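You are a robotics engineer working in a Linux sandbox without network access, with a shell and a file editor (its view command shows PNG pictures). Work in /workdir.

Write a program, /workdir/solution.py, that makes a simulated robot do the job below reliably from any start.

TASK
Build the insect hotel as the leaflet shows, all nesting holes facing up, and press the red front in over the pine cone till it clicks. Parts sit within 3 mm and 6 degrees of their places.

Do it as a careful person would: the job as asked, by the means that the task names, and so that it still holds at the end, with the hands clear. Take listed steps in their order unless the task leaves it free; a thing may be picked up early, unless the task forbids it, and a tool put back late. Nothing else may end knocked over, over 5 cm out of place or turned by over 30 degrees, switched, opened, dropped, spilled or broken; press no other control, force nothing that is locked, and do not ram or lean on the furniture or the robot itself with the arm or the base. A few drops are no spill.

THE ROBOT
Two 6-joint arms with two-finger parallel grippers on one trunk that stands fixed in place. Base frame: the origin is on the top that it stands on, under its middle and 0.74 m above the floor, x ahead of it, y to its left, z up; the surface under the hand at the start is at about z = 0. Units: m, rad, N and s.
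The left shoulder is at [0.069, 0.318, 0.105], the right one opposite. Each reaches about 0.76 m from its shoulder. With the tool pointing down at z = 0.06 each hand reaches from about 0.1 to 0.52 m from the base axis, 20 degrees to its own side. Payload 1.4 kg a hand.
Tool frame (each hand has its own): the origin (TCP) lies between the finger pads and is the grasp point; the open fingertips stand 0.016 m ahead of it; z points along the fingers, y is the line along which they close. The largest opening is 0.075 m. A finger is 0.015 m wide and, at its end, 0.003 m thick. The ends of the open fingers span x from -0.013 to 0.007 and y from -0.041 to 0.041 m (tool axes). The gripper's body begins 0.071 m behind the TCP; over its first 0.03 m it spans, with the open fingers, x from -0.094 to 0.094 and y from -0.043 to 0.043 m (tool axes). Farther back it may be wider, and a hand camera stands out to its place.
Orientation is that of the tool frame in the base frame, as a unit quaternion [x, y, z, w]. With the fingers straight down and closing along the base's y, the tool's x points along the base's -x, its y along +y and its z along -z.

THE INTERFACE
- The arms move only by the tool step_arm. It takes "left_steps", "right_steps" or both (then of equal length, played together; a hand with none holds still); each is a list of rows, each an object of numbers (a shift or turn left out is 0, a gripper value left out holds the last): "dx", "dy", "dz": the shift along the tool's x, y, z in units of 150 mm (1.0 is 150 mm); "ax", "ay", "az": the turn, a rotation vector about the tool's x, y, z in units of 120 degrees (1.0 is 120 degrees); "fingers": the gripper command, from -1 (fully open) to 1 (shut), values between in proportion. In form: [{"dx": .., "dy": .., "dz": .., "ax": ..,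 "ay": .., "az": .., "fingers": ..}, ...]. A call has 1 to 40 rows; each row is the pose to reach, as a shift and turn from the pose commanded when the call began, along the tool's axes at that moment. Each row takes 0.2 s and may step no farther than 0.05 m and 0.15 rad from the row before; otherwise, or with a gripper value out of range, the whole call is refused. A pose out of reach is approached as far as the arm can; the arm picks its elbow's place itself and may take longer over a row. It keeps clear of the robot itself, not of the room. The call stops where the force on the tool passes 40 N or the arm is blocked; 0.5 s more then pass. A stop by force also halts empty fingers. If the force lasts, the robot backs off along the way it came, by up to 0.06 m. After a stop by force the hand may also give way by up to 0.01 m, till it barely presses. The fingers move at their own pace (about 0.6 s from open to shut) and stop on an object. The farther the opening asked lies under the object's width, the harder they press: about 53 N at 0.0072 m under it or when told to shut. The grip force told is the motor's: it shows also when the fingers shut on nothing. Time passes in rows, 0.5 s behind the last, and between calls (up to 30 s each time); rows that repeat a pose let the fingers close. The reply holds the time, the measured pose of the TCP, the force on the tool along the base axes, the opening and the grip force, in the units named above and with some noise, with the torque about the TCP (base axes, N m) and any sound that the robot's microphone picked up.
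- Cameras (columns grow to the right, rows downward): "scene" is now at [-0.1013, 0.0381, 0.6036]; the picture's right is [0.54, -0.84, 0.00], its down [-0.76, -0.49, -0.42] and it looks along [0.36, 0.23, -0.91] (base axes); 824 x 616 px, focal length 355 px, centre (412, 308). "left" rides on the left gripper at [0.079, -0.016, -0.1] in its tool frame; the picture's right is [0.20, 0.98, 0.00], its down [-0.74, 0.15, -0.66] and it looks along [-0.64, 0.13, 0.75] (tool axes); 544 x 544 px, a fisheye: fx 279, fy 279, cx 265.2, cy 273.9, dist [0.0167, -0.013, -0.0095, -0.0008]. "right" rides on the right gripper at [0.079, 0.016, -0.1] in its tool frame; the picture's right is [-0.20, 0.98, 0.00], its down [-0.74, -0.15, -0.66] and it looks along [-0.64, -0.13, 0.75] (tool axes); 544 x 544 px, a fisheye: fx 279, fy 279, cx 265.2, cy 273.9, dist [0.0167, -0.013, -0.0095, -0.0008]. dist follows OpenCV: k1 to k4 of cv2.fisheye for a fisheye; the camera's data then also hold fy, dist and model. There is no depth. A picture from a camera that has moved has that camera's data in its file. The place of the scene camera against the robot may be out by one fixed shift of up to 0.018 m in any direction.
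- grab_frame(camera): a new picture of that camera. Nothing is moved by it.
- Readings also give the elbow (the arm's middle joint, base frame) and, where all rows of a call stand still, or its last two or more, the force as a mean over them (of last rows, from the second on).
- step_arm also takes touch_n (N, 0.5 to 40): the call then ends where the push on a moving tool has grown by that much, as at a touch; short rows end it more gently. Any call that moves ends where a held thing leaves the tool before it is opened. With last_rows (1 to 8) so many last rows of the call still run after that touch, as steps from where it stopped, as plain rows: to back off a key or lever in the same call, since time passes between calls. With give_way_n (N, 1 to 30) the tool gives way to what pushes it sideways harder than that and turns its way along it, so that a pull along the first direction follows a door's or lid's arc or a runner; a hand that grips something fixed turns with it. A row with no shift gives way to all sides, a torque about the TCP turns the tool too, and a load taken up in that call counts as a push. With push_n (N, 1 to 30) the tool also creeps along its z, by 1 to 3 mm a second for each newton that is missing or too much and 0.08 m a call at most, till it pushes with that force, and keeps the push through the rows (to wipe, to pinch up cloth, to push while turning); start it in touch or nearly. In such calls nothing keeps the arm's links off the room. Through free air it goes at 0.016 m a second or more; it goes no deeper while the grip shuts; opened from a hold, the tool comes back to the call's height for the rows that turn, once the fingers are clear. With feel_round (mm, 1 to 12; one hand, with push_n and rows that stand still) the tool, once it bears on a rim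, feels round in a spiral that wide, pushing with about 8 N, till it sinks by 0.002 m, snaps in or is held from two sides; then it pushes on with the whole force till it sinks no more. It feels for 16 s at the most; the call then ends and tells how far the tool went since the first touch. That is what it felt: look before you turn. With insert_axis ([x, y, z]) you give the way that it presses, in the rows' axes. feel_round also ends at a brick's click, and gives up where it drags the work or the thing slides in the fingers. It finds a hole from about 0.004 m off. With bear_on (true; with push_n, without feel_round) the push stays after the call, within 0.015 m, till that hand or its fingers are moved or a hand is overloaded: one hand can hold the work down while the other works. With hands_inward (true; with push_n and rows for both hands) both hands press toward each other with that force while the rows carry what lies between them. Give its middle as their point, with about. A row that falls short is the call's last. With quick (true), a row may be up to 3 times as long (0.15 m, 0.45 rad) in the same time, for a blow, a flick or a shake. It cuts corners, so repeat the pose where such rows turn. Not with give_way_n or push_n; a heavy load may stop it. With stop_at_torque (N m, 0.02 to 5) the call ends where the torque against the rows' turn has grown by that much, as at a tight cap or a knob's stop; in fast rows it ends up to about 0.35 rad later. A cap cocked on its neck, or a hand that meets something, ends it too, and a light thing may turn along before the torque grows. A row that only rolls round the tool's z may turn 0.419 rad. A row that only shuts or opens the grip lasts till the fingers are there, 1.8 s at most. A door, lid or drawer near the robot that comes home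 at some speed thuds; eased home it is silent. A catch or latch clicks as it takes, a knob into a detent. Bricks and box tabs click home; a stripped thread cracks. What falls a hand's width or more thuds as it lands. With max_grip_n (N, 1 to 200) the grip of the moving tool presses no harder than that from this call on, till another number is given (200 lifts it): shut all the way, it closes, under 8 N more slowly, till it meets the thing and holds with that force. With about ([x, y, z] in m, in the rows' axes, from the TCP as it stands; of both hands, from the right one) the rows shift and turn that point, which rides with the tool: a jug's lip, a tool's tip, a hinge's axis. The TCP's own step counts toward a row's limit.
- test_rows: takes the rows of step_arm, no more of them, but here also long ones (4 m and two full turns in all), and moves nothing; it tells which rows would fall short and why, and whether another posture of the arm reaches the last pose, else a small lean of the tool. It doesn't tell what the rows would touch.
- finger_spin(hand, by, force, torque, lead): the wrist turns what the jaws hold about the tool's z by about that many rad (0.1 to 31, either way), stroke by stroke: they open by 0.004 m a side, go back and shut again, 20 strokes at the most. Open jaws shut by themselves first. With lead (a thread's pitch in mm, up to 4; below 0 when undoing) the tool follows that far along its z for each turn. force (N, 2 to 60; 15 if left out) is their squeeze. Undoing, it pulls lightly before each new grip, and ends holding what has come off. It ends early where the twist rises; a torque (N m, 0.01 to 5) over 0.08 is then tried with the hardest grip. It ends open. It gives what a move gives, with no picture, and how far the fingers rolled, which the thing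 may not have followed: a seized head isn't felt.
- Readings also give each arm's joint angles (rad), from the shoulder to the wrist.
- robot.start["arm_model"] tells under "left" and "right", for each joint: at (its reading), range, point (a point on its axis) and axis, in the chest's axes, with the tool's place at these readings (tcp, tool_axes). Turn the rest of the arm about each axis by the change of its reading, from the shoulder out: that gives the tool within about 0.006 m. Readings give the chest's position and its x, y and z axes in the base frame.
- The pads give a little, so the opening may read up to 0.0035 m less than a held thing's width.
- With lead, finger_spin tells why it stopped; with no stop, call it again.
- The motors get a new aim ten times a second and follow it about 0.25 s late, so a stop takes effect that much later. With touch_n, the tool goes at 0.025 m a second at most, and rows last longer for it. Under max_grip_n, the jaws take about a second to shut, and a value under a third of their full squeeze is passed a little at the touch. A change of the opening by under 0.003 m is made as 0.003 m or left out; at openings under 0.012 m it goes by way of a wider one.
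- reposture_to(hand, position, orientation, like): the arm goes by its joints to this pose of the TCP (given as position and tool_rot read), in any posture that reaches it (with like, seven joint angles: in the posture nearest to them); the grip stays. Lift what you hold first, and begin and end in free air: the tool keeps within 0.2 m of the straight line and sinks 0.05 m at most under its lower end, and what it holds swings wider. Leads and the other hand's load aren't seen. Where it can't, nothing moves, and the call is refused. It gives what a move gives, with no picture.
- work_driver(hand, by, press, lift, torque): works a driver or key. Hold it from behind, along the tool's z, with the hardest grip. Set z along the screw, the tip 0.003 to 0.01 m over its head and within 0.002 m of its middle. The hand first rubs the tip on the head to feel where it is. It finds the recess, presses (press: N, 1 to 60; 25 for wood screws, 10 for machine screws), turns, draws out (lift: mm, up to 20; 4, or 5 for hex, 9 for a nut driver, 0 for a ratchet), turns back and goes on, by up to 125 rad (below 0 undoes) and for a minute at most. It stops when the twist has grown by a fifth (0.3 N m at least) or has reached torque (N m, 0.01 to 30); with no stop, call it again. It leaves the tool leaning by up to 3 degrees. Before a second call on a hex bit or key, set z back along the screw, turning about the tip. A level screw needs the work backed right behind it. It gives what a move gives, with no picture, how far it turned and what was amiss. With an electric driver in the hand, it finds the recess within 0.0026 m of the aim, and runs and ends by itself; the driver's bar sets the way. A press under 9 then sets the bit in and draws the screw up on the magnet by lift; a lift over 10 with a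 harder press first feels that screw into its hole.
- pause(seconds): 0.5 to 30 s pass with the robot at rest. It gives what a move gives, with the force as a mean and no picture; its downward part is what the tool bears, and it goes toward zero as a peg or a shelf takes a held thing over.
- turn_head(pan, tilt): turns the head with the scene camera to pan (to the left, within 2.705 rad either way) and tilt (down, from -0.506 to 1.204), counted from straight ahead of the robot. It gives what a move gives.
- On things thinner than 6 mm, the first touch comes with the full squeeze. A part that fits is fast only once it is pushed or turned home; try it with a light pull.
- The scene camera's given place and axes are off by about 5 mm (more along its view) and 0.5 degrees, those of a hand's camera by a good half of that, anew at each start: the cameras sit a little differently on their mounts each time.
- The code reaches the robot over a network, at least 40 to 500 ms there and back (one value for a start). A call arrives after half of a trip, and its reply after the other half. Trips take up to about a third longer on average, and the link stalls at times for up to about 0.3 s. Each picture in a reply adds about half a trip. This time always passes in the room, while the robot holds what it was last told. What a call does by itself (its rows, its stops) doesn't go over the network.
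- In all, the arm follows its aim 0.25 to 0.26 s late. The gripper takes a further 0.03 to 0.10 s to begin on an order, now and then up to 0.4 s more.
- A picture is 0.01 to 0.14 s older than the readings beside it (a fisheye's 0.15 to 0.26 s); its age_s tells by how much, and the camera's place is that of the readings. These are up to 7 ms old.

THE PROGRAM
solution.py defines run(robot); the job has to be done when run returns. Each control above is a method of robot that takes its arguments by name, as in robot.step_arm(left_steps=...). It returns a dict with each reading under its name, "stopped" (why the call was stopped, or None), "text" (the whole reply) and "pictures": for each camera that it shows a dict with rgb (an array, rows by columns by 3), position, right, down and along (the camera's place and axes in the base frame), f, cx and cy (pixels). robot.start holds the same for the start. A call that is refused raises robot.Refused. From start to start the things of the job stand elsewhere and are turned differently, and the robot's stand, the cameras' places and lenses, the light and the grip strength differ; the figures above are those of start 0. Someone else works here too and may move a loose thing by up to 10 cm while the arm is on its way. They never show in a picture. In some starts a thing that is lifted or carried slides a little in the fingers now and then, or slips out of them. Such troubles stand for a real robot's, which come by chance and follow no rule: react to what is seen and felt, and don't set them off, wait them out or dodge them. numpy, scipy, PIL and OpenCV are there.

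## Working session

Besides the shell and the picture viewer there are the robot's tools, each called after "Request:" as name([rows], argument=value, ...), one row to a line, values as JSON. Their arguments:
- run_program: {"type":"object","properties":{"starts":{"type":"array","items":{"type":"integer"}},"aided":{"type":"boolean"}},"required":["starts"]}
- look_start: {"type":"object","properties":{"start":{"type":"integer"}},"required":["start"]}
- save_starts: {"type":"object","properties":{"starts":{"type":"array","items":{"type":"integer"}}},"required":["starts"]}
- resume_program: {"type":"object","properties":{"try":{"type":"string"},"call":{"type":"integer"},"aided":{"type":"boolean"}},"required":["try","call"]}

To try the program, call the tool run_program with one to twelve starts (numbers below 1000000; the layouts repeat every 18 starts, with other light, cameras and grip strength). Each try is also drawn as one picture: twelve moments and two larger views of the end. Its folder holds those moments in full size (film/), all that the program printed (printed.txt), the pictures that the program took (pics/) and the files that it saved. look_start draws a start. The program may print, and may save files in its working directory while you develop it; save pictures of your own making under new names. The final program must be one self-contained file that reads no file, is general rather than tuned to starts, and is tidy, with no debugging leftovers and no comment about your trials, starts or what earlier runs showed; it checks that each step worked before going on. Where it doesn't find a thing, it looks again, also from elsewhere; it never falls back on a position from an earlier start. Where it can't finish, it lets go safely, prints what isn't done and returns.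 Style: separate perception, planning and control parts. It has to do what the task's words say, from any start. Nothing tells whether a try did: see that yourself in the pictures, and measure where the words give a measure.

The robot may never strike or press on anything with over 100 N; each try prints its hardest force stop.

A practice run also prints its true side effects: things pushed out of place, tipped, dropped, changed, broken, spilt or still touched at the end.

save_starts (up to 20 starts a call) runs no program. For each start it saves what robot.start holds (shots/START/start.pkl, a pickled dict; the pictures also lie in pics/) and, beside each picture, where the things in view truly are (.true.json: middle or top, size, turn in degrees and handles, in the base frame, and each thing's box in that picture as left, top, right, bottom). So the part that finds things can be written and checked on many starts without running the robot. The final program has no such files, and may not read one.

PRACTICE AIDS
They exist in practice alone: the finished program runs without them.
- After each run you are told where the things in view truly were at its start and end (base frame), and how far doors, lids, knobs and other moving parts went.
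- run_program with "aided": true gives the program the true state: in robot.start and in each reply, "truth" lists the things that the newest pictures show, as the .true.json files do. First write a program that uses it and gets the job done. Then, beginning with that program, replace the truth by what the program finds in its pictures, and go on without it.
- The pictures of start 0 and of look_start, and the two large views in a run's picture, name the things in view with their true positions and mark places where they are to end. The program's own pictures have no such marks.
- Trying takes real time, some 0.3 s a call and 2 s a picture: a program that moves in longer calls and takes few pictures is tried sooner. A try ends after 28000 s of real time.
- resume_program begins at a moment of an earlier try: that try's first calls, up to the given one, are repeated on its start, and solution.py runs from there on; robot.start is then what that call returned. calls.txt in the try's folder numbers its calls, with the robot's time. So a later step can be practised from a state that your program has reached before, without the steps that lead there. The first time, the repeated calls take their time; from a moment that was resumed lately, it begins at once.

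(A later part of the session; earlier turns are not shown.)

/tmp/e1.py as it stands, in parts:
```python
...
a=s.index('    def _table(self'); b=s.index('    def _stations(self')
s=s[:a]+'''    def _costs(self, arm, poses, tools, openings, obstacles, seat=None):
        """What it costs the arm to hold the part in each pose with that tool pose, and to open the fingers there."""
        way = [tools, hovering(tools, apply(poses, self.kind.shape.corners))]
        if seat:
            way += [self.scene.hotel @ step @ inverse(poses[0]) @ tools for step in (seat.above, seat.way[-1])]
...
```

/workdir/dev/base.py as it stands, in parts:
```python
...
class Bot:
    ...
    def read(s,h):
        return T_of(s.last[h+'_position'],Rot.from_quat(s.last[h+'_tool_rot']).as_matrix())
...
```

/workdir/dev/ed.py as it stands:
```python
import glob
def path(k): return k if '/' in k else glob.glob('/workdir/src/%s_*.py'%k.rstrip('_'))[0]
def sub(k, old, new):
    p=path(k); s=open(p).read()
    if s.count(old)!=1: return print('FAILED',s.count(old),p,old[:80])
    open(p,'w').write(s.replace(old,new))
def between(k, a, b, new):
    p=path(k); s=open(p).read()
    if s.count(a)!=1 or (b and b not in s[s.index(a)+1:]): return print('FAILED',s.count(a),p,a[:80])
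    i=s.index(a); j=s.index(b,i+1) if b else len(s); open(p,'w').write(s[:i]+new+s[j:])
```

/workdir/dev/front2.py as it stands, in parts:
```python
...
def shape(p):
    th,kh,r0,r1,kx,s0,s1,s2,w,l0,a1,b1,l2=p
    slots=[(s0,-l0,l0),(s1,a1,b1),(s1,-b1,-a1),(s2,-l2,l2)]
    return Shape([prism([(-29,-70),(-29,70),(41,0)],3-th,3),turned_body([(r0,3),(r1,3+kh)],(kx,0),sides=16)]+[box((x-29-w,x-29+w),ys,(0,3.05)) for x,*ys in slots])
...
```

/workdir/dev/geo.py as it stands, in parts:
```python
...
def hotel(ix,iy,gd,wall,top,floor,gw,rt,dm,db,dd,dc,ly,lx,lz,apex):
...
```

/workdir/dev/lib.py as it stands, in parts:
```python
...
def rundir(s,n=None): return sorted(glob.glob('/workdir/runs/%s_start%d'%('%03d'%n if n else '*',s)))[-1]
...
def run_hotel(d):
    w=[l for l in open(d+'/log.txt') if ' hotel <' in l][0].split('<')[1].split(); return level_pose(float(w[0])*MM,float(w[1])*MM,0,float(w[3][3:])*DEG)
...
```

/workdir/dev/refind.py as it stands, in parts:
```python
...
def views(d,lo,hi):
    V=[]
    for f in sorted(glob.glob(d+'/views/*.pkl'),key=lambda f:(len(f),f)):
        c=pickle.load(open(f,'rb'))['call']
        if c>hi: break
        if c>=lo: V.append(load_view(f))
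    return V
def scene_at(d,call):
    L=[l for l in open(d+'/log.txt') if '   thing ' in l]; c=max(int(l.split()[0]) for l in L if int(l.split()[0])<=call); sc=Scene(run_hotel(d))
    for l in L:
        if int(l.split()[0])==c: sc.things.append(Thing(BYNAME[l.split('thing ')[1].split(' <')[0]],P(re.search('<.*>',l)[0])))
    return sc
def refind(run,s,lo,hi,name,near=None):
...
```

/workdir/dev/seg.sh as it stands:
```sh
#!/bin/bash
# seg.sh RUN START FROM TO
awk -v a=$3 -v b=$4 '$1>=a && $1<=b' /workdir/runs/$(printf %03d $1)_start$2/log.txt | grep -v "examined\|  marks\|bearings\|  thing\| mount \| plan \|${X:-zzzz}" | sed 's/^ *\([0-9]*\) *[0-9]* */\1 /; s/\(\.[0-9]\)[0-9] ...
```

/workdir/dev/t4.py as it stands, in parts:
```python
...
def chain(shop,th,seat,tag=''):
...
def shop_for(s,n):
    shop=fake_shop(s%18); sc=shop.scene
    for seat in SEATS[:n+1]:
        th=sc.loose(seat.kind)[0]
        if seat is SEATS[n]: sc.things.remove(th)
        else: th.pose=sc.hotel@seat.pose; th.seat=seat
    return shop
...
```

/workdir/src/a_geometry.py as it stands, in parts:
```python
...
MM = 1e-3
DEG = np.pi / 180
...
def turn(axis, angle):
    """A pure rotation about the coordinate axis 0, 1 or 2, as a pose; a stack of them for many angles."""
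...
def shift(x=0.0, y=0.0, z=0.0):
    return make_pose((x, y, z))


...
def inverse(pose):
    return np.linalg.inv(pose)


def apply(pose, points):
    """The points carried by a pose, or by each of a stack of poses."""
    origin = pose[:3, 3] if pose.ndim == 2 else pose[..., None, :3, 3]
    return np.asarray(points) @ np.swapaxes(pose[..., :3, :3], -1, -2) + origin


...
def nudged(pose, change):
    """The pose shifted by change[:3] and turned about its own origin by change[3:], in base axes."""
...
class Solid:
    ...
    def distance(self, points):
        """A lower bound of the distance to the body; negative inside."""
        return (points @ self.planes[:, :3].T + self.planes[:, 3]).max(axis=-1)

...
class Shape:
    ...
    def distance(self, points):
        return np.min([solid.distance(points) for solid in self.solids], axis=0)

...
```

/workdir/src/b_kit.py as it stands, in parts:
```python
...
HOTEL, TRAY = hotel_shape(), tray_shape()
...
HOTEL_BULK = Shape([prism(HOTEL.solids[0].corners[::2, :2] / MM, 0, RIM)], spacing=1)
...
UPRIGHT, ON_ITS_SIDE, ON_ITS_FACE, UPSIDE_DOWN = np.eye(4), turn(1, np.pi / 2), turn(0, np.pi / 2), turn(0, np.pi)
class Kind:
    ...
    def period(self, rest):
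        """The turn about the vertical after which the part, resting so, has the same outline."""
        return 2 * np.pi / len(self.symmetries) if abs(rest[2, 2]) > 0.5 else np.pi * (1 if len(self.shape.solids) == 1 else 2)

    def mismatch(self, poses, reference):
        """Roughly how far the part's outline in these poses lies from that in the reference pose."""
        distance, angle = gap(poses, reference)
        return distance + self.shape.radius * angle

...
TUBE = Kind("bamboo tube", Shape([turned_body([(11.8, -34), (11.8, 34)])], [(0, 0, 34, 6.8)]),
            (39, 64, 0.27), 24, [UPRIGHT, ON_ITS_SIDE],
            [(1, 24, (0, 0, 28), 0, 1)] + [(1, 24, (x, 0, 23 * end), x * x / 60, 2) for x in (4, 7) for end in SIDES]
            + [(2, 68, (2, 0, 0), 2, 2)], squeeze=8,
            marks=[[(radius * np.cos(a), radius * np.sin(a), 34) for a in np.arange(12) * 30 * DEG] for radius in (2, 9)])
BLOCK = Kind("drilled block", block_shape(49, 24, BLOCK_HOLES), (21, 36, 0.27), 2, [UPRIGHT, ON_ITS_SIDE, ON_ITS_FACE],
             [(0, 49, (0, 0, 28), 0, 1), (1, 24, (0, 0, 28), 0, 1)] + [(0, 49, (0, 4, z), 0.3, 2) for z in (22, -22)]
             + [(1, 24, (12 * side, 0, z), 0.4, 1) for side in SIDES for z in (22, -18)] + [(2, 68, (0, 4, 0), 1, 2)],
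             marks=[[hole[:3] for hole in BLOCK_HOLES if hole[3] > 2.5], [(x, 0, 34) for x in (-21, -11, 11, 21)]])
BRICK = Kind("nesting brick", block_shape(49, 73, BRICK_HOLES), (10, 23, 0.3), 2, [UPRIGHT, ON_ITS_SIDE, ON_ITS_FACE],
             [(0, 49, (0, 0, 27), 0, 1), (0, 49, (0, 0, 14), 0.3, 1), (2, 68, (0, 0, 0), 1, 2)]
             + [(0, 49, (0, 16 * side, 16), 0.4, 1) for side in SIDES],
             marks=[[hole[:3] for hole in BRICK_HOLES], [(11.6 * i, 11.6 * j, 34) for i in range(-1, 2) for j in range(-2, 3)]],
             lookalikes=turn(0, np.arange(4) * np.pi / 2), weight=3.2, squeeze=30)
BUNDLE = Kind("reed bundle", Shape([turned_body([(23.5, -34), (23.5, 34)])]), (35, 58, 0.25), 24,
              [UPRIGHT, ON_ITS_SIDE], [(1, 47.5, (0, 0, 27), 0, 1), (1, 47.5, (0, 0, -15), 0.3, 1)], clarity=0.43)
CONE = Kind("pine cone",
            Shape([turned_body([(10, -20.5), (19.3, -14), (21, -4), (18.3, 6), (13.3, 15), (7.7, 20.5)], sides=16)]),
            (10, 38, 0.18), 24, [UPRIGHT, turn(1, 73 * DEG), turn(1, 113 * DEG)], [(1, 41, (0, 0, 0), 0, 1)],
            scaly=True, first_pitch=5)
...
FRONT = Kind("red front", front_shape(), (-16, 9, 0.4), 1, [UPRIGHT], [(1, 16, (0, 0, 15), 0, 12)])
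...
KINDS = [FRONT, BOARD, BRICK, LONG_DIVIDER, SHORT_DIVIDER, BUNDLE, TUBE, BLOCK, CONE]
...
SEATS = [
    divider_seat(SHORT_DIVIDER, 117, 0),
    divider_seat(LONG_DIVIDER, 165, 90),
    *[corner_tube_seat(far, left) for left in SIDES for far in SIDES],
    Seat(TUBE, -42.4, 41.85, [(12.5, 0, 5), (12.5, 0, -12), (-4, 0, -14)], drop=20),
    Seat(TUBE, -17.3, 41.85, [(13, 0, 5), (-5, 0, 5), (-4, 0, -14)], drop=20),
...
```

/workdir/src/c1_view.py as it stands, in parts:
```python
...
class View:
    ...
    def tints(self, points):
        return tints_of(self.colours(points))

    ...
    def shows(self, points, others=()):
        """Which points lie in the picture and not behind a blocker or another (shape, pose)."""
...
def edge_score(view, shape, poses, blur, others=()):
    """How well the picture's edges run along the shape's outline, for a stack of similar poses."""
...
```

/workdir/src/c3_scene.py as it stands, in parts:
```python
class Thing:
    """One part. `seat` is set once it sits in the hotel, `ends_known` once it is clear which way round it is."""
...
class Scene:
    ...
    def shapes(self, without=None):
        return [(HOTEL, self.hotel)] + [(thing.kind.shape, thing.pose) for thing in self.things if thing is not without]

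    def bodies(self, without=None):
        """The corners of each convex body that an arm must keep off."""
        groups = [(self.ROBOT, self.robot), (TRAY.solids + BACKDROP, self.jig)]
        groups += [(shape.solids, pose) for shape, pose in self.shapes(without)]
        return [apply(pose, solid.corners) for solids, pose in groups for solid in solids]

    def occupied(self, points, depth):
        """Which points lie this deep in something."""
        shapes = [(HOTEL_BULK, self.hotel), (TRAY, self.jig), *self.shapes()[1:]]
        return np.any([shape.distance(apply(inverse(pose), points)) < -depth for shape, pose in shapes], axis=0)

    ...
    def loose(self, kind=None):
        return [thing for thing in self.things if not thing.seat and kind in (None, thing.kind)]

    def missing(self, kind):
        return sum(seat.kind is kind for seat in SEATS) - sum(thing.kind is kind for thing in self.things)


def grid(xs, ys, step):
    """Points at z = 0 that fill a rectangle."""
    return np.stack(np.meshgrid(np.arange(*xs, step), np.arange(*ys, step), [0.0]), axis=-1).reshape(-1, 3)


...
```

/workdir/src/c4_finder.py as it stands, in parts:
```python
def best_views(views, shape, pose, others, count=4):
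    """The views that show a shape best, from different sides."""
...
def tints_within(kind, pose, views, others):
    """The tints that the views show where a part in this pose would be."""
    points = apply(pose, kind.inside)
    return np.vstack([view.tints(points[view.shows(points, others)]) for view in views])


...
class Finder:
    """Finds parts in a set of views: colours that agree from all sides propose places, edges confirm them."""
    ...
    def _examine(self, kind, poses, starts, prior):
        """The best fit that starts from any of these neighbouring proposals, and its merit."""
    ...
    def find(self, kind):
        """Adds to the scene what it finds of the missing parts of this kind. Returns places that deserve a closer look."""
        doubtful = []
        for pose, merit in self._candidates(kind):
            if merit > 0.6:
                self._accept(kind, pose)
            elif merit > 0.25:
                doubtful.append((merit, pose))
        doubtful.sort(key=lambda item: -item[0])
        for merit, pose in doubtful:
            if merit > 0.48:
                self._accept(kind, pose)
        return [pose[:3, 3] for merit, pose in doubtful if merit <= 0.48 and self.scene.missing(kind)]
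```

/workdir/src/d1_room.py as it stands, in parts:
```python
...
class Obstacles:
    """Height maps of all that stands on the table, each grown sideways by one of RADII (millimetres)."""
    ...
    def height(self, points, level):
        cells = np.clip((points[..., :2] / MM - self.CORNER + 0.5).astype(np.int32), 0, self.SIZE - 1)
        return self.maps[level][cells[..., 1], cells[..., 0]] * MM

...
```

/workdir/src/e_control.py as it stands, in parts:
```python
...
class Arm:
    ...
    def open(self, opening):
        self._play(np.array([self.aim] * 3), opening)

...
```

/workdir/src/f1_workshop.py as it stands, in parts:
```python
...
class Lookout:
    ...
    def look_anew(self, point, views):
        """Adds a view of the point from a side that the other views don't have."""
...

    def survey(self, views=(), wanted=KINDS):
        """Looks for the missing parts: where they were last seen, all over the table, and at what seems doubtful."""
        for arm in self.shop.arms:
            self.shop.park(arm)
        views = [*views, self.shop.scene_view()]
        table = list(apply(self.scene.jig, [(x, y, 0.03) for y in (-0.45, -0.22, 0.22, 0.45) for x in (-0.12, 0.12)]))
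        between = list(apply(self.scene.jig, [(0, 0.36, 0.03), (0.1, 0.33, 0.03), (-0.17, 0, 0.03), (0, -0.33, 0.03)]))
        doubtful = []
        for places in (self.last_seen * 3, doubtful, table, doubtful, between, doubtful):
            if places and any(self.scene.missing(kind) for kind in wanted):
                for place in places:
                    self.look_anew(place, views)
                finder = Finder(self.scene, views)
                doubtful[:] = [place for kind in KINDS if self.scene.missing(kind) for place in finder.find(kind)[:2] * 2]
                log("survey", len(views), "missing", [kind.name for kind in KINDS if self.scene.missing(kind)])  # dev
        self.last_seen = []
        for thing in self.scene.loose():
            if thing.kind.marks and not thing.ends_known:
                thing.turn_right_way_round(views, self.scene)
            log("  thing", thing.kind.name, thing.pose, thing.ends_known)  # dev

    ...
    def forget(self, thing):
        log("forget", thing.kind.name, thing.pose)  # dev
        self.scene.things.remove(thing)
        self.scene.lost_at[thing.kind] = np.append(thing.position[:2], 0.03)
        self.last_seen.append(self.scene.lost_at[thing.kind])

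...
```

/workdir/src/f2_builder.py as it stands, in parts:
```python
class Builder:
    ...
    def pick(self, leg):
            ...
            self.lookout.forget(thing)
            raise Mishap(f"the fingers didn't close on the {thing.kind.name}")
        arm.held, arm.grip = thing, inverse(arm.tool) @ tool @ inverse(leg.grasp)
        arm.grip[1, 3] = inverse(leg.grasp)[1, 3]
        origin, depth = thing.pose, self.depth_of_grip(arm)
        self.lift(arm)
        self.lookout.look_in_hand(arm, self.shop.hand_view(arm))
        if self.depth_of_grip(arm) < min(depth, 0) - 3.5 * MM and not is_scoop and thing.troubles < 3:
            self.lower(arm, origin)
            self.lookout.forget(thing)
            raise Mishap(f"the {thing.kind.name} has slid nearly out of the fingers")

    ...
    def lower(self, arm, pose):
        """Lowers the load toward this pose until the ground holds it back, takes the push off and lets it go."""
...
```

```bash
cd /workdir && python - <<'E'
exec(open('/workdir/dev/ed.py').read())
sub('f2','''            self.lower(arm, origin)
            self.lookout.forget(thing)
''','''            self.lower(arm, origin)
''')
E
sed -n 108,140p src/c1_view.py; grep -n "occupied\|HOTEL_BULK\|HOTEL_COLOUR" src/*.py | cut -c1-170; cat > dev/t7.py <<'E'
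__name__='x'
exec(open('/workdir/dev/refind.py').read())
for s,lo,hi in ((82,110,119),(83,60,100),(84,60,100),(85,60,100),(86,60,100),(87,60,100),(88,60,100),(90,60,100)):
    d=rundir(s,29); H=run_hotel(d); V=[v for v in views(d,lo,hi) if v.fisheye is not None]
    pts=apply(H,grid((-.06,.1),(-.085,0),.004)+[0,0,.072]); t=np.vstack([v.tints(pts[v.shows(pts)]) for v in V]); o='%d hotel %s'%(s,np.percentile(t[:,0],[1,5,50,95,99]).round())
    sc=scene_at(d,hi if s==82 else 100)
    for k in (TUBE,BUNDLE,BLOCK,BRICK):
        t=np.vstack([tints_within(k,x.pose,V,sc.shapes(x)) for x in sc.things if x.kind is k]); o+=' %s %s'%(k.name[-5:],np.percentile(t[:,0],[15,50,85]).round())
    print(o)
    if s==82:
        t=tints_within(TUBE,H@shift(-.036,.052,.054),V,[(HOTEL,H)]); print(np.sort(t[:,0]).round())
E
python dev/t7.py
```

```text
        along = (normals[:, ::-1] * [1, -1])[:, None]
        profile = sum(sample(self.channels(), line + side * along) for side in (-1.5, 0, 1.5)) / 3
        return np.linalg.norm(np.diff(profile, axis=1), axis=2)

    @functools.lru_cache(maxsize=6)
    def edge_map(self, blur):
        """Where there are edges and how they run: their normals at the doubled angle, blurred."""
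        dy, dx = np.gradient(self.channels(), axis=(0, 1))
        xx, yy, xy = (dx * dx).sum(axis=2), (dy * dy).sum(axis=2), (dx * dy).sum(axis=2)
        return cv2.GaussianBlur(np.dstack([xx - yy, 2 * xy]) / (xx + yy + 100.0)[..., None], (0, 0), blur)


def tints_of(colours):
    """Hue, saturation and value."""
    if not colours.size:
        return colours
    return cv2.cvtColor(colours.astype(np.float32).reshape(1, -1, 3), cv2.COLOR_RGB2HSV).reshape(colours.shape)


def has_colour(tints, colour):
    lowest, highest, palest = colour
    return ((tints[..., 0] - lowest) % 360 <= highest - lowest) & (tints[..., 1] >= palest) & (tints[..., 2] > 0.05)


def looks_scaly(tints):
    """Tells the cone from the wood around it."""
    return has_colour(tints, SCALES_COLOUR) & (tints[..., 2] < 0.6)


def likeness(tints, kind):
    """One for the colour of such a part, zero for the grey of table and mat, and a share for what may be any part."""
    return np.where(looks_scaly(tints) if kind.scaly else has_colour(tints, kind.colour), 1.0, 0.4 * has_colour(tints, ANY_PART))

src/b_kit.py:83:HOTEL_BULK = Shape([prism(HOTEL.solids[0].corners[::2, :2] / MM, 0, RIM)], spacing=1)
src/b_kit.py:84:HOTEL_COLOUR, KEY_COLOUR, SCALES_COLOUR, ANY_PART = (29, 47, 0.22), (12, 50, 0.2), (-5, 30, 0.18), (-16, 170, 0.2)
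src/c3_scene.py:62:    def occupied(self, points, depth):
src/c3_scene.py:64:        shapes = [(HOTEL_BULK, self.hotel), (TRAY, self.jig), *self.shapes()[1:]]
src/c3_scene.py:92:        return HOTEL_BULK.distance(np.array([x, y, 0.03])) < (25 if x > GABLE_BASE * MM else 10) * MM
src/c3_scene.py:131:    wooden = has_colour(view.tints(places[:, None] + inside), HOTEL_COLOUR).mean(axis=1)
src/c4_finder.py:98:            cells = cells[view.shows(self.points[cells], [(HOTEL_BULK, scene.hotel)])]
src/c4_finder.py:112:        agreement[likely[self.scene.occupied(self.points[likely], -2 * MM)]] = 0.2
src/c4_finder.py:181:        if self.scene.missing(kind) and self.scene.occupied(apply(pose, kind.inside), 1 * MM).mean() < 0.1:
82 hotel [25. 28. 34. 43. 61.]  tube [ 38.  43. 216.] undle [37. 40. 42.] block [23. 25. 27.] brick [15. 16. 16.]
[21. 21. 23. 23. 24. 30. 31. 31. 31. 31. 32. 32. 32. 34. 35. 35. 35. 36. 36. 36. 36. 36. 36. 36. 37. 37. 37. 38. 38. 38. 38. 38. 38. 39. 39. 39. 39. 39. 39. 39. 39. 40. 40. 40. 40. 40. 40. 40. 41.
 42. 44. 44. 44. 45.]
83 hotel [ 27.  29.  34.  45. 237.]  tube [36. 41. 45.] undle [34. 38. 40.] block [24. 27. 29.] brick [14. 15. 16.]Traceback (most recent call last):
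  File "/workdir/dev/t7.py", line 8, in <module>
    t=np.vstack([tints_within(k,x.pose,V,sc.shapes(x)) for x in sc.things if x.kind is k]); o+=' %s %s'%(k.name[-5:],np.percentile(t[:,0],[15,50,85]).round())
                                                                                                                     ~~~~~~~~~~~~~^^^^^^^^^^^^^^^^^^^
    return _quantile_unchecked(
        a, q, axis, out, overwrite_input, method, keepdims, weights)
    return _ureduce(a,
                    func=_quantile_ureduce_func,
    ...<5 lines>...
                    overwrite_input=overwrite_input,
                    method=method)
    r = func(a, **kwargs)
    result = _quantile(arr,
                       quantiles=q,
    ...<2 lines>...
                       out=out,
                       weights=wgt)
    slices_having_nans = np.isnan(arr[-1, ...])
                                  ~~~^^^^^^^^^
IndexError: index -1 is out of bounds for axis 0 with size 0
```

```bash
cd /workdir && sed -n 95,104p src/c1_view.py; sed -n 147,230p src/c1_view.py
```

```text
    def outline(self, shape, pose, others=()):
        """The shape's visible edge samples: indices, points, pixels and normals in the picture."""
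        chosen = shape.visible(apply(inverse(pose), self.eye))
        chosen = chosen[self.shows(apply(pose, shape.points[chosen]), others)]
        points = apply(pose, shape.points[chosen])
        pixels = self.project(points)
        along = self.project(points + 0.1 * MM * shape.tangents[chosen] @ pose[:3, :3].T) - pixels
        return chosen, points, pixels, unit(along)[:, ::-1] * [1, -1]

    def edge_strength(self, pixels, normals, reach):
class EdgeMatches:
    """The edges that a picture shows near the outline of a shape."""

    FAINTEST = 2.0

    def __init__(self, view, shape, pose, reach, others=()):
        self.view = view
        self.chosen, points, self.pixels, self.normals = view.outline(shape, pose, others)
        self.local = shape.points[self.chosen]
        sight = apply(inverse(pose), view.eye) - self.local
        crease = np.sum(sight * shape.first[self.chosen], axis=1) * np.sum(sight * shape.second[self.chosen], axis=1) > 0
        self.worth = np.where(shape.on_hole[self.chosen], 0.05, np.where(crease, 0.35, 1.0))
        if not len(points):
            return
        strength = view.edge_strength(self.pixels, self.normals, reach + 1)
        before, here, after = strength[:, :-2], strength[:, 1:-1], strength[:, 2:]
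        peak = (here >= before) & (here > after) & (here > self.FAINTEST)
        fraction = 0.5 * (after - before) / np.maximum(2 * here - before - after, 1e-6)
        self.offsets = np.arange(-reach, reach + 1) + np.where(peak, fraction, 0.0)
        self.salience = peak * here ** 2 / (here ** 2 + 25.0) * np.sqrt(here / strength.max(axis=1, keepdims=True).clip(1e-6))
        moved = view.project(points[:, None] + 0.1 * MM * np.eye(3)) - self.pixels[:, None]
        self.pull = np.sum(moved * self.normals[:, None], axis=2) / (0.1 * MM)

    def residuals(self, pose, tolerance):
        """For each sample the way to its likeliest edge (pixels), that edge's weight, and the Jacobian."""
        points = apply(pose, self.local)
        moved = np.sum((self.view.project(points) - self.pixels) * self.normals, axis=1)
        gaps = self.offsets - moved[:, None]
        weights = self.salience / (1 + (gaps / tolerance) ** 2) ** 2
        best = np.arange(len(gaps)), weights.argmax(axis=1)
        return gaps[best], weights[best], np.hstack([self.pull, np.cross(points - pose[:3, 3], self.pull)])


class Fit:
    """A shape's pose, fitted to the edges in some views.

    `prior` is the information that ties it to `expected`. `support` is the share of the outline
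    that the pictures confirm, `count` the number of samples in view, `information` what they tell.
    """

    NOISE = 0.8

    def __init__(self, shape, pose, views, prior, reach=6, others=(), expected=None):
        expected = pose if expected is None else expected
        self.pose, self.support, self.count, self.information = pose, 0.0, 0, np.zeros((6, 6))
        for reach in [step for step in (24, 12, 6, 3) if step <= reach] + [2]:
            matches = [EdgeMatches(view, shape, self.pose, reach, others) for view in views]
            matches = [match for match in matches if len(match.chosen)]
            if not matches:
                self.support, self.count = 0.0, 0
                return
            for tolerance in reach * np.array([0.8, 0.6, 0.45, 0.45]):
                gaps, weights, jacobian = self._stack(matches, tolerance)
                weighted = jacobian.T * weights / (self.NOISE * max(1.0, reach / 3)) ** 2
                self.information = weighted @ jacobian
                pull = weighted @ gaps - prior @ difference(self.pose, expected)
                self.pose = nudged(self.pose, np.linalg.solve(self.information + prior, pull))
        weights = self._stack(matches, 1.8)[1]
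        self.support, self.count = np.average(weights, weights=np.concatenate([m.worth for m in matches])), len(weights)

    def _stack(self, matches, tolerance):
        return [np.concatenate(column) for column in zip(*(m.residuals(self.pose, tolerance) for m in matches))]


def edge_score(view, shape, poses, blur, others=()):
    """How well the picture's edges run along the shape's outline, for a stack of similar poses."""
    chosen, _, _, normals = view.outline(shape, poses[0], others)
    stride = 1 + len(chosen) // 150
    chosen, normals = chosen[::stride], normals[::stride]
    if len(chosen) < 8:
        return np.zeros(len(poses))
    points = shape.points[chosen] @ poses[:, :3, :3].transpose(0, 2, 1) + poses[:, None, :3, 3]
    doubled = np.stack([normals[:, 0] ** 2 - normals[:, 1] ** 2, 2 * normals[:, 0] * normals[:, 1]], axis=1)
    return np.sum(sample(view.edge_map(blur), view.project(points)) * doubled, axis=2).mean(axis=1)


def search(shape, pose, views, prior, others=(), tries=6, samples=4000):
    """The best fit among all poses that the prior allows."""
    changes = np.random.default_rng(0).multivariate_normal(np.zeros(6), np.linalg.inv(prior), samples)
    changes[0] = 0
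    poses = nudged(pose, changes)
    scores = sum(edge_score(view, shape, poses, 4.0, others) for view in views)
    fits = [Fit(shape, start, views, prior, 12, others, pose) for start in poses[np.argsort(-scores)[:tries]]]
    return max(fits, key=lambda fit: fit.support)
```

```bash
cd /workdir; python - <<'E'
exec(open('/workdir/dev/ed.py').read())
sub('c3','''    def occupied(self, points, depth):
        """Which points lie this deep in something."""
        shapes = [(HOTEL_BULK, self.hotel),''','''    def occupied(self, points, depth, hotel=HOTEL_BULK):
        """Which points lie this deep in something."""
        shapes = [(hotel, self.hotel),''')
between('c4','''        return [pose[:3, 3] for merit, pose in doubtful if merit <= 0.48''',None,'''        return [pose[:3, 3] for merit, pose in doubtful if merit <= 0.48 and self.scene.missing(kind)]

    def find_in_the_hotel(self, kind):
        """Looks for a part that has fallen into or onto the hotel, where only its edges can tell it from the wood."""
        scene, others, obstacles = self.scene, self.scene.shapes(), Obstacles(self.scene.bodies())
        places = grid((-0.045, 0.12), (-0.066, 0.07), 0.012)
        places = apply(scene.hotel, places[HOTEL_BULK.distance(places + [0, 0, 0.03]) < -0.015])
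        views, poses = best_views(self.views, HOTEL_BULK, scene.hotel, (), 3), []
        for rest in kind.rests[:3]:
            for yaw in np.arange(0, kind.period(rest), 22.5 * DEG):
                poses.append(nudged(turn(2, yaw) @ rest, np.hstack([places, 0 * places])))
                ground = obstacles.height(apply(poses[-1], 0.8 * kind.inside), 0).max(axis=1)
                poses[-1][:, 2, 3] = ground - apply(rest, kind.shape.corners)[:, 2].min()
        poses, finds = np.concatenate(poses), []
        poses = poses[np.argsort([-sum(edge_score(view, kind.shape, pose[None], 3.0, others)[0] for view in views) for pose in poses])]
        while len(poses) and len(finds) < 30:
            pose, merit = self._examine(kind, poses[:1], 1, self.LEANING)
            finds.append((merit * (scene.occupied(apply(pose, kind.inside), MM, HOTEL).mean() < 0.1), pose))
            poses = poses[kind.mismatch(poses, poses[0]) > 16 * MM]
        merit, pose = max(finds, key=lambda find: find[0])
        log("in the hotel", kind.name, pose, merit, np.sort([find[0] for find in finds])[-5:])  # dev
        if merit > 0.55:
            scene.things.append(Thing(kind, pose))
''')
sub('f1','''        self.last_seen = []
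        for thing in self.scene.loose():''','''        for kind in filter(self.scene.missing, self.scene.lost_at):
            for x in (-0.03, 0.03, 0.09):
                self.look_anew(apply(self.scene.hotel, [x, 0, 0.09]), views)
            Finder(self.scene, views).find_in_the_hotel(kind)
        self.last_seen = []
        for thing in self.scene.loose():''')
E
cat > dev/t8.py <<'E'
__name__='x'
exec(open('/workdir/dev/refind.py').read())
d=rundir(82,29); sc=scene_at(d,150); V=views(d,110,150)
for seat in SEATS[:2]:
    t=Thing(seat.kind,sc.hotel@seat.pose); t.seat=seat; sc.things.append(t)
log=lambda *a: a[0]=='in the hotel' and print(*map(_fmt,a))
for k in (TUBE,TUBE,BLOCK,BUNDLE,CONE,FRONT,BRICK):
    t=time.time(); Finder(sc,V).find_in_the_hotel(k); print(time.time()-t)
E
python dev/t8.py
```

```text
in the hotel bamboo tube <254.9 -42.2 54.0 yaw6.7 lean0.8,1.7> 0.74 [0.30 0.31 0.39 0.56 0.74]
41.211918592453
in the hotel bamboo tube <276.2 -47.3 70.1 yaw82.1 lean-4.0,73.4 LYING> 0.327 [0.29 0.30 0.30 0.31 0.33]
43.148411989212036
in the hotel drilled block <259.6 -126.3 68.9 yaw179.6 lean0.5,89.4 LYING> 0.725 [0.59 0.60 0.70 0.71 0.72]
76.29980564117432
in the hotel reed bundle <326.8 -131.4 58.4 yaw-127.3 lean12.2,68.9 LYING> 0.625 [0.21 0.25 0.30 0.47 0.63]
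45.05735635757446
in the hotel pine cone <325.7 -9.2 33.2 yaw-95.4 lean3.9,46.3 DOWN> 0 [0.00 0.00 0.00 0.00 0.00]
50.78381562232971
in the hotel red front <363.2 -122.7 79.0 yaw-96.3 lean8.2,-9.8> 0.215 [0.19 0.20 0.20 0.20 0.21]
87.83996605873108
in the hotel nesting brick <267.7 -57.7 119.4 yaw89.8 lean89.1,0.1 LYING> 0.188 [0.12 0.13 0.13 0.17 0.19]
80.85905170440674
```

```bash
cd /workdir && python - <<'E'
exec(open('/workdir/dev/ed.py').read())
sub('c4','if merit > 0.55:\n            scene.things','if merit > 0.58:\n            scene.things')
sub('c4','''        poses = poses[np.argsort([-sum(edge_score(view, kind.shape, pose[None], 3.0, others)[0] for view in views) for pose in poses])]
''','''        scores = [sum(edge_score(view, kind.shape, pose[None], 3.0, others)[0] for view in views) for pose in poses]
        poses = poses[np.argsort(scores)[::-1]]
''')
sub('f1','''        for kind in filter(self.scene.missing, self.scene.lost_at):
            for x in (-0.03, 0.03, 0.09):
                self.look_anew(apply(self.scene.hotel, [x, 0, 0.09]), views)
            Finder(self.scene, views).find_in_the_hotel(kind)
''','''        for kind, place in self.scene.lost_at.items():
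            if self.scene.missing(kind) and HOTEL_BULK.distance(apply(inverse(self.scene.hotel), place)) < 0.07:
                for x in (-0.03, 0.03, 0.09):
                    self.look_anew(apply(self.scene.hotel, [x, 0, 0.09]), views)
                Finder(self.scene, views).find_in_the_hotel(kind)
''')
sub('f1','def survey(self, views=(), wanted=KINDS):','def survey(self, views=()):')
sub('f1','if places and any(self.scene.missing(kind) for kind in wanted):','if places and any(map(self.scene.missing, KINDS)):')
E
cat > dev/t9.py <<'E'
import sys
sys.argv=['x','none']
exec(open('/workdir/dev/t4.py').read())
for s,n,p in ((82,2,shift(-.04,.047,.054)),(82,2,shift(-.03,.042,.032)@ON_ITS_FACE),(82,4,shift(.03,-.042,.032)@ON_ITS_FACE),(82,8,shift(-.03,-.042,.032)@ON_ITS_FACE),(82,8,shift(.03,-.042,.0445)@turn(2,1.57)@ON_ITS_SIDE),(82,13,shift(0,0,.1)@ON_ITS_FACE),(82,4,shift(.09,0,.054)@turn(0,.4))):
    shop=shop_for(s,n); chain(shop,Thing(SEATS[n].kind,shop.scene.hotel@p),SEATS[n])
E
python dev/t9.py; for s in 83 85 86 87 88 89 90 91; do echo "== $s"; python dev/story.py 29 $s 0 100 | grep '!'; grep MISPL runs/029_start$s/log.txt; done; python dev/ins.py 029 | cut -c1-200
```

```text
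 <255.0 -33.0 54.0 yaw0.0 lean0.0,0.0> r[ 0  0 28] p10 SEAT 1s
 <265.0 -38.0 32.0 yaw0.0 lean0.0,-90.0 LYING> l[  0   7 -23] p0>[0 1 0] l[ 0  0 28] p30 SEAT 6s
 <325.0 -122.0 32.0 yaw0.0 lean0.0,-90.0 LYING> r[ 0  7 23] p0>[0 1 0] r[ 0  4 23] p30 SEAT 6s
 <265.0 -122.0 32.0 yaw0.0 lean0.0,-90.0 LYING> NONE 7s
 <325.0 -122.0 44.5 yaw90.0 lean0.0,90.0 LYING> r[-12   0 -18] p0>[-1  0  0] r[ 0  0 28] p40>[0 0 1] r[ 0  0 28] p0 SEAT 5s
 <295.0 -80.0 100.0 yaw0.0 lean0.0,-90.0 LYING> r[ 0  0 28] p70 SEAT 0s
 <385.0 -80.0 54.0 yaw0.0 lean0.0,-22.9> r[ 0  0 28] p2 SEAT 0s
== 83
438 tube l (336,618,10 y-92 t89)>(182,5,12 y-120 t90) !left arm was stopped on 
462 tube l (339,619,10 y-163 t89)>(182,5,12 y-120 t90) !bamboo tube slipped out 
483 tube l (331,620,13 y91 t88)>(182,5,12 y-120 t90) !left arm was stopped on 
599 board l (347,5,52 y0 t0)>seat !left arm was stopped on 
678 board ri (343,-38,28 y-175 t89)>(333,-355,40 y60 t0D) !didn't close on roof boa
== 85
201 block l (174,52,34 y141 t0)>seat !left arm was stopped on 
322 brick l (148,-3,34 y-90 t0)>seat !left arm was stopped on 
== 86
== 87
272 brick ri (169,-272,34 y0 t0)>seat !don't get round nesting 
== 88
140 tube l (318,145,46 y4 t1)>seat !bamboo tube slipped out 
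327 block ri (318,-270,46 y-120 t0)>seat !right arm was stopped on
== 89
211 block ri (152,-70,34 y68 t0)>seat !right arm was stopped on
250 block ri (146,-216,34 y112 t0)>seat !drilled block slipped ou
== 90
326 tube l (386,712,14 y-129 t90)>(58,582,12 y180 t90) !a part isn't where it wa
465 board l (240,-3,52 y60 t0)>seat !roof board doesn't go in
== 91
102 tube l (289,79,46 y16 t0)>seat !left arm was stopped on 
123 tube l (233,610,46 y7 t0)>seat !bamboo tube slipped out 
short divider  steep 10/10 pitched 0/0 jiggled 10 lateral 0.9 [0.9 1.  1.2 1.3] 
long divider   steep 10/11 pitched 0/0 jiggled 10 lateral 1.1 [1.7 1.7 1.7 3. ] 029_89:91(0)Traceback (most recent call last):
  File "/workdir/dev/ins.py", line 16, in <module>
    lat=np.sort([np.linalg.norm(r['r'][-1][:2]) for r in R if r['ok']])
                                ~~~~~~^^^^
IndexError: list index out of range
```

```bash
cd /workdir; sed -i "s/for r in R if r\['ok'\]\])/for r in R if r['ok'] and r['r']])/" dev/ins.py; python dev/ins.py 029 | cut -c1-170 | tail -6; W=150 dev/seg.sh 29 90 465 520 | grep "LEG\|in hand\|reached\|start\|put down" | head -24; ls runs/029_start90/pics | tail -4; cat runs/029_start90/pics/$(ls runs/029_start90/pics | grep json | sort -n | tail -1) | head -c 600; python dev/cone9.py 029 2>&1 | tail -12
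```

```text
drilled block  steep 26/26 pitched 0/0 jiggled 26 lateral 1.0 [1.4 1.4 1.6 2. ] 
nesting brick  steep 7/8 pitched 1/1 jiggled 8 lateral 1.3 [1.4 1.9 2.2 2.4] 029_88:424(9)
reed bundle    steep 8/8 pitched 0/0 jiggled 8 lateral 0.9 [0.9 1.1 1.8 2. ] 
pine cone      steep 8/8 pitched 0/0 jiggled 8 lateral 0.8 [1.  1.1 1.2 1.3] 
red front      steep 8/8 pitched 0/0 jiggled 8 lateral 0.8 [0.8 0.9 1.3 1.4] 
roof board     steep 16/19 pitched 0/0 jiggled 16 lateral 0.9 [1.3 1.4 1.6 1.8] 029_90:482(20) 029_90:491(20) 029_90:498(20)
465 LEG roof board left <240.2 -2.7 51.5 yaw60.0 lean0.0,0.0> grasp <241.1 -1.1 93.4 yaw-120.0 lean-9.8,-17.2 DOWN> to None
477 in hand 0.751 134 [-0.1 -0.1 -0.6 10.5 -6.1 6.6] 137
481 in hand 0.592 122 [0.6 -0.0 1.0 -3.0 54.1 -5.5] 138
482 start [-1.8 -0.0 -2.3] room 5.77
486 reached [1.9 -0.9 51.9] [-2.2 2.2 36.0] [-12.5 -34.0 -7.5] [-1.6, -2.0, 7.4]
490 in hand 0.617 136 [-1.6 -0.5 -0.1 8.7 -38.9 6.3] 139
491 start [-1.1 -0.3 -2.1] room 5.81
493 reached [2.5 0.6 51.3] [-2.2 2.2 36.0] [-9.9 -40.5 -3.9] [-2.0, -0.9, 7.2]
497 in hand 0.576 129 [-0.9 0.1 0.3 -2.8 4.7 -3.5] 140
498 start [-2.5 -0.3 -2.2] room 6.43
500 reached [4.0 1.5 50.6] [-2.2 2.2 36.0] [-1.7 -43.1 -7.4] [-1.5, -1.2, 6.9]
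505 in hand 0.776 120 [-2.4 0.3 -1.9 -3.4 -113.5 2.0] 141
508 put down [-0.9 0.7 0.7 9.1 -5.7 -3.1]
511 LEG roof board left <73.3 596.8 39.5 yaw-150.0 lean0.0,0.0> grasp <69.1 594.4 79.9 yaw-150.0 lean25.7,14.5 DOWN> to None
576_left.json
576_left.png
578_left.json
578_left.png
{"position": [0.1652, 0.2663, 0.2762], "right": [-0.7219, 0.6332, -0.2791], "down": [0.3163, 0.6607, 0.6808], "along": [0.6155, 0.4032, -0.6772], "f": 279.0, "cx": 265.2, "cy": 273.9, "fy": 279.0, "dist": [0.0167, -0.013, -0.0095, -0.0008], "model": "fisheye", "age_s": 0.232}Traceback (most recent call last):
  File "/workdir/dev/cone9.py", line 13, in <module>
    print(d[-11:],leg.split()[5][0],'end',(end-o-[96,0,0])[:2].round(1),'hotel',(o-H)[:2].round(1),'held',(held-o-[96,0,97.5+20]).round(1) if held is not None else '','reached',r.split('reached')[1].split(']')[0],'shut',sh.split('shut')[1][:26],'| T',ag.split('believed')[-1][:20])
                                           ~~~^~
TypeError: unsupported operand type(s) for -: 'NoneType' and 'float'
```

```bash
cd /workdir && cat dev/bh.py; grep -n "def " dev/lib.py
```

```text
exec(open('/workdir/dev/lib.py').read())
import re
def ppose(s):
    m=re.match(r'<(\S+) (\S+) (\S+) yaw(\S+) lean(\S+),([-\d.]+)( \w+)?>',s); x,y,z,yaw,a,b=map(float,m.groups()[:6])
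    zx,zy=np.sin(a*DEG),np.sin(b*DEG); zz=np.sqrt(max(0,1-zx*zx-zy*zy))*(-1 if m[7]==' DOWN' else 1); Z=np.array([zx,zy,zz])
    d=np.array([np.cos(yaw*DEG),np.sin(yaw*DEG),0]); X=unit(d-np.array([0,0,1])*(d@Z)/zz)
    return make_pose(np.array([x,y,z])*MM,np.array([X,np.cross(Z,X),Z]).T)
def events(pat,name='roof board'):
    out=[]
    for f in sorted(glob.glob('/workdir/runs/%s/log.txt'%pat)):
        L=open(f).read().split('\n'); leg=None
        for i,l in enumerate(L):
            if ' LEG ' in l:
                leg=None
                if name in l and 'LYING' not in l:
                    P=re.findall(r'<.*?>',l); g=inverse(ppose(P[0]))@ppose(P[1]); k=BYNAME[name]
                    g=k.grasps[np.argmin(gap(k.grasps,g)[0]+.05*gap(k.grasps,g)[1])]
                    leg=dict(run=f.split('/')[3],call=int(l.split()[0]),seat='to None' in l,nom=inverse(g),ev=[],hand=l.split(name)[1].split()[0],res=[]); grip=inverse(g); out.append(leg)
            if leg and ' closely ' in l: tp=ppose(re.findall(r'<.*?>',l)[0])
            if leg and ' shut ' in l:
                grip=inverse(nudged(tp@inverse(leg['nom']),np.array(l.split('[')[1].split(']')[0].split(),float)/1e3))@tp; grip[1,3]=leg['nom'][1,3]
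            if leg and ' in hand ' in l:
                ch=np.array(l.split('[')[1].split(']')[0].split(),float); s=float(l.split()[4]); n=int(l.split()[-1])
                t=np.array(L[i+1].split('[')[1].split(']')[0].split(),float) if 'TRUE' in L[i+1] else np.full(3,np.nan)
                new=nudged(grip,ch/1e3); leg['ev'].append(dict(n=n,s=s,ch=ch,t=t,before=grip,after=new,f=f[:-7]+'views/%03d.pkl'%n)); grip=new if s>.4 else grip
            if leg and ' reached ' in l: leg['res'].append((len(leg['ev']),l.split('[')[1].split(']')[0]))
    return out
if __name__=='__main__':
    for l in events(sys.argv[1]):
        if l['seat'] and len(l['ev'])>1:
            g=inverse(l['nom']); e=l['ev'][1]
            print(l['run'][-10:],l['call'],l['hand'][0],'x%3.0f pitch%4.0f key%+d'%((g@PINCH)[0,3]*1e3,np.degrees(np.arcsin(l['nom'][0,2])),-l['nom'][1,1]),'%.2f %.2f'%(l['ev'][0]['s'],e['s']),e['ch'].round(0),e['t'].round(0) if abs(e['t']).max()<30 else '',[r[1] for r in l['res'] if r[0]==2][:2])
6:def true_hotel(s): o=OFF.get(s%18,(.4,0)); return shift(o[0]-.105,o[1]+.02)
8:def draw(v,items,sc=1,gam=1):
13:def sheet(ims,cols,out='/workdir/view/a.png'):
18:def load_view(f):
25:def rundir(s,n=None): return sorted(glob.glob('/workdir/runs/%s_start%d'%('%03d'%n if n else '*',s)))[-1]
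26:def survey_dir(s): return rundir(s,9 if s in(0,5) else 10 if s in(2,3,4,6,7,8,9) else 11)
27:def run_hotel(d):
29:def load_run(d): return run_hotel(d),[load_view(f) for f in sorted(glob.glob(d+'/views/*.pkl'))]
30:exec(open('/workdir/dev/hooks.py').read().split('def log')[0])
32:def log(*a):
34:def all_truth(s,V,H):
41:def repose(H,V):
46:    def __init__(s,n): s.start=pickle.load(open('/workdir/shots/%d/start.pkl'%n,'rb'))
47:    def grab_frame(s,camera): return s.start
48:def fake_shop(s):
```

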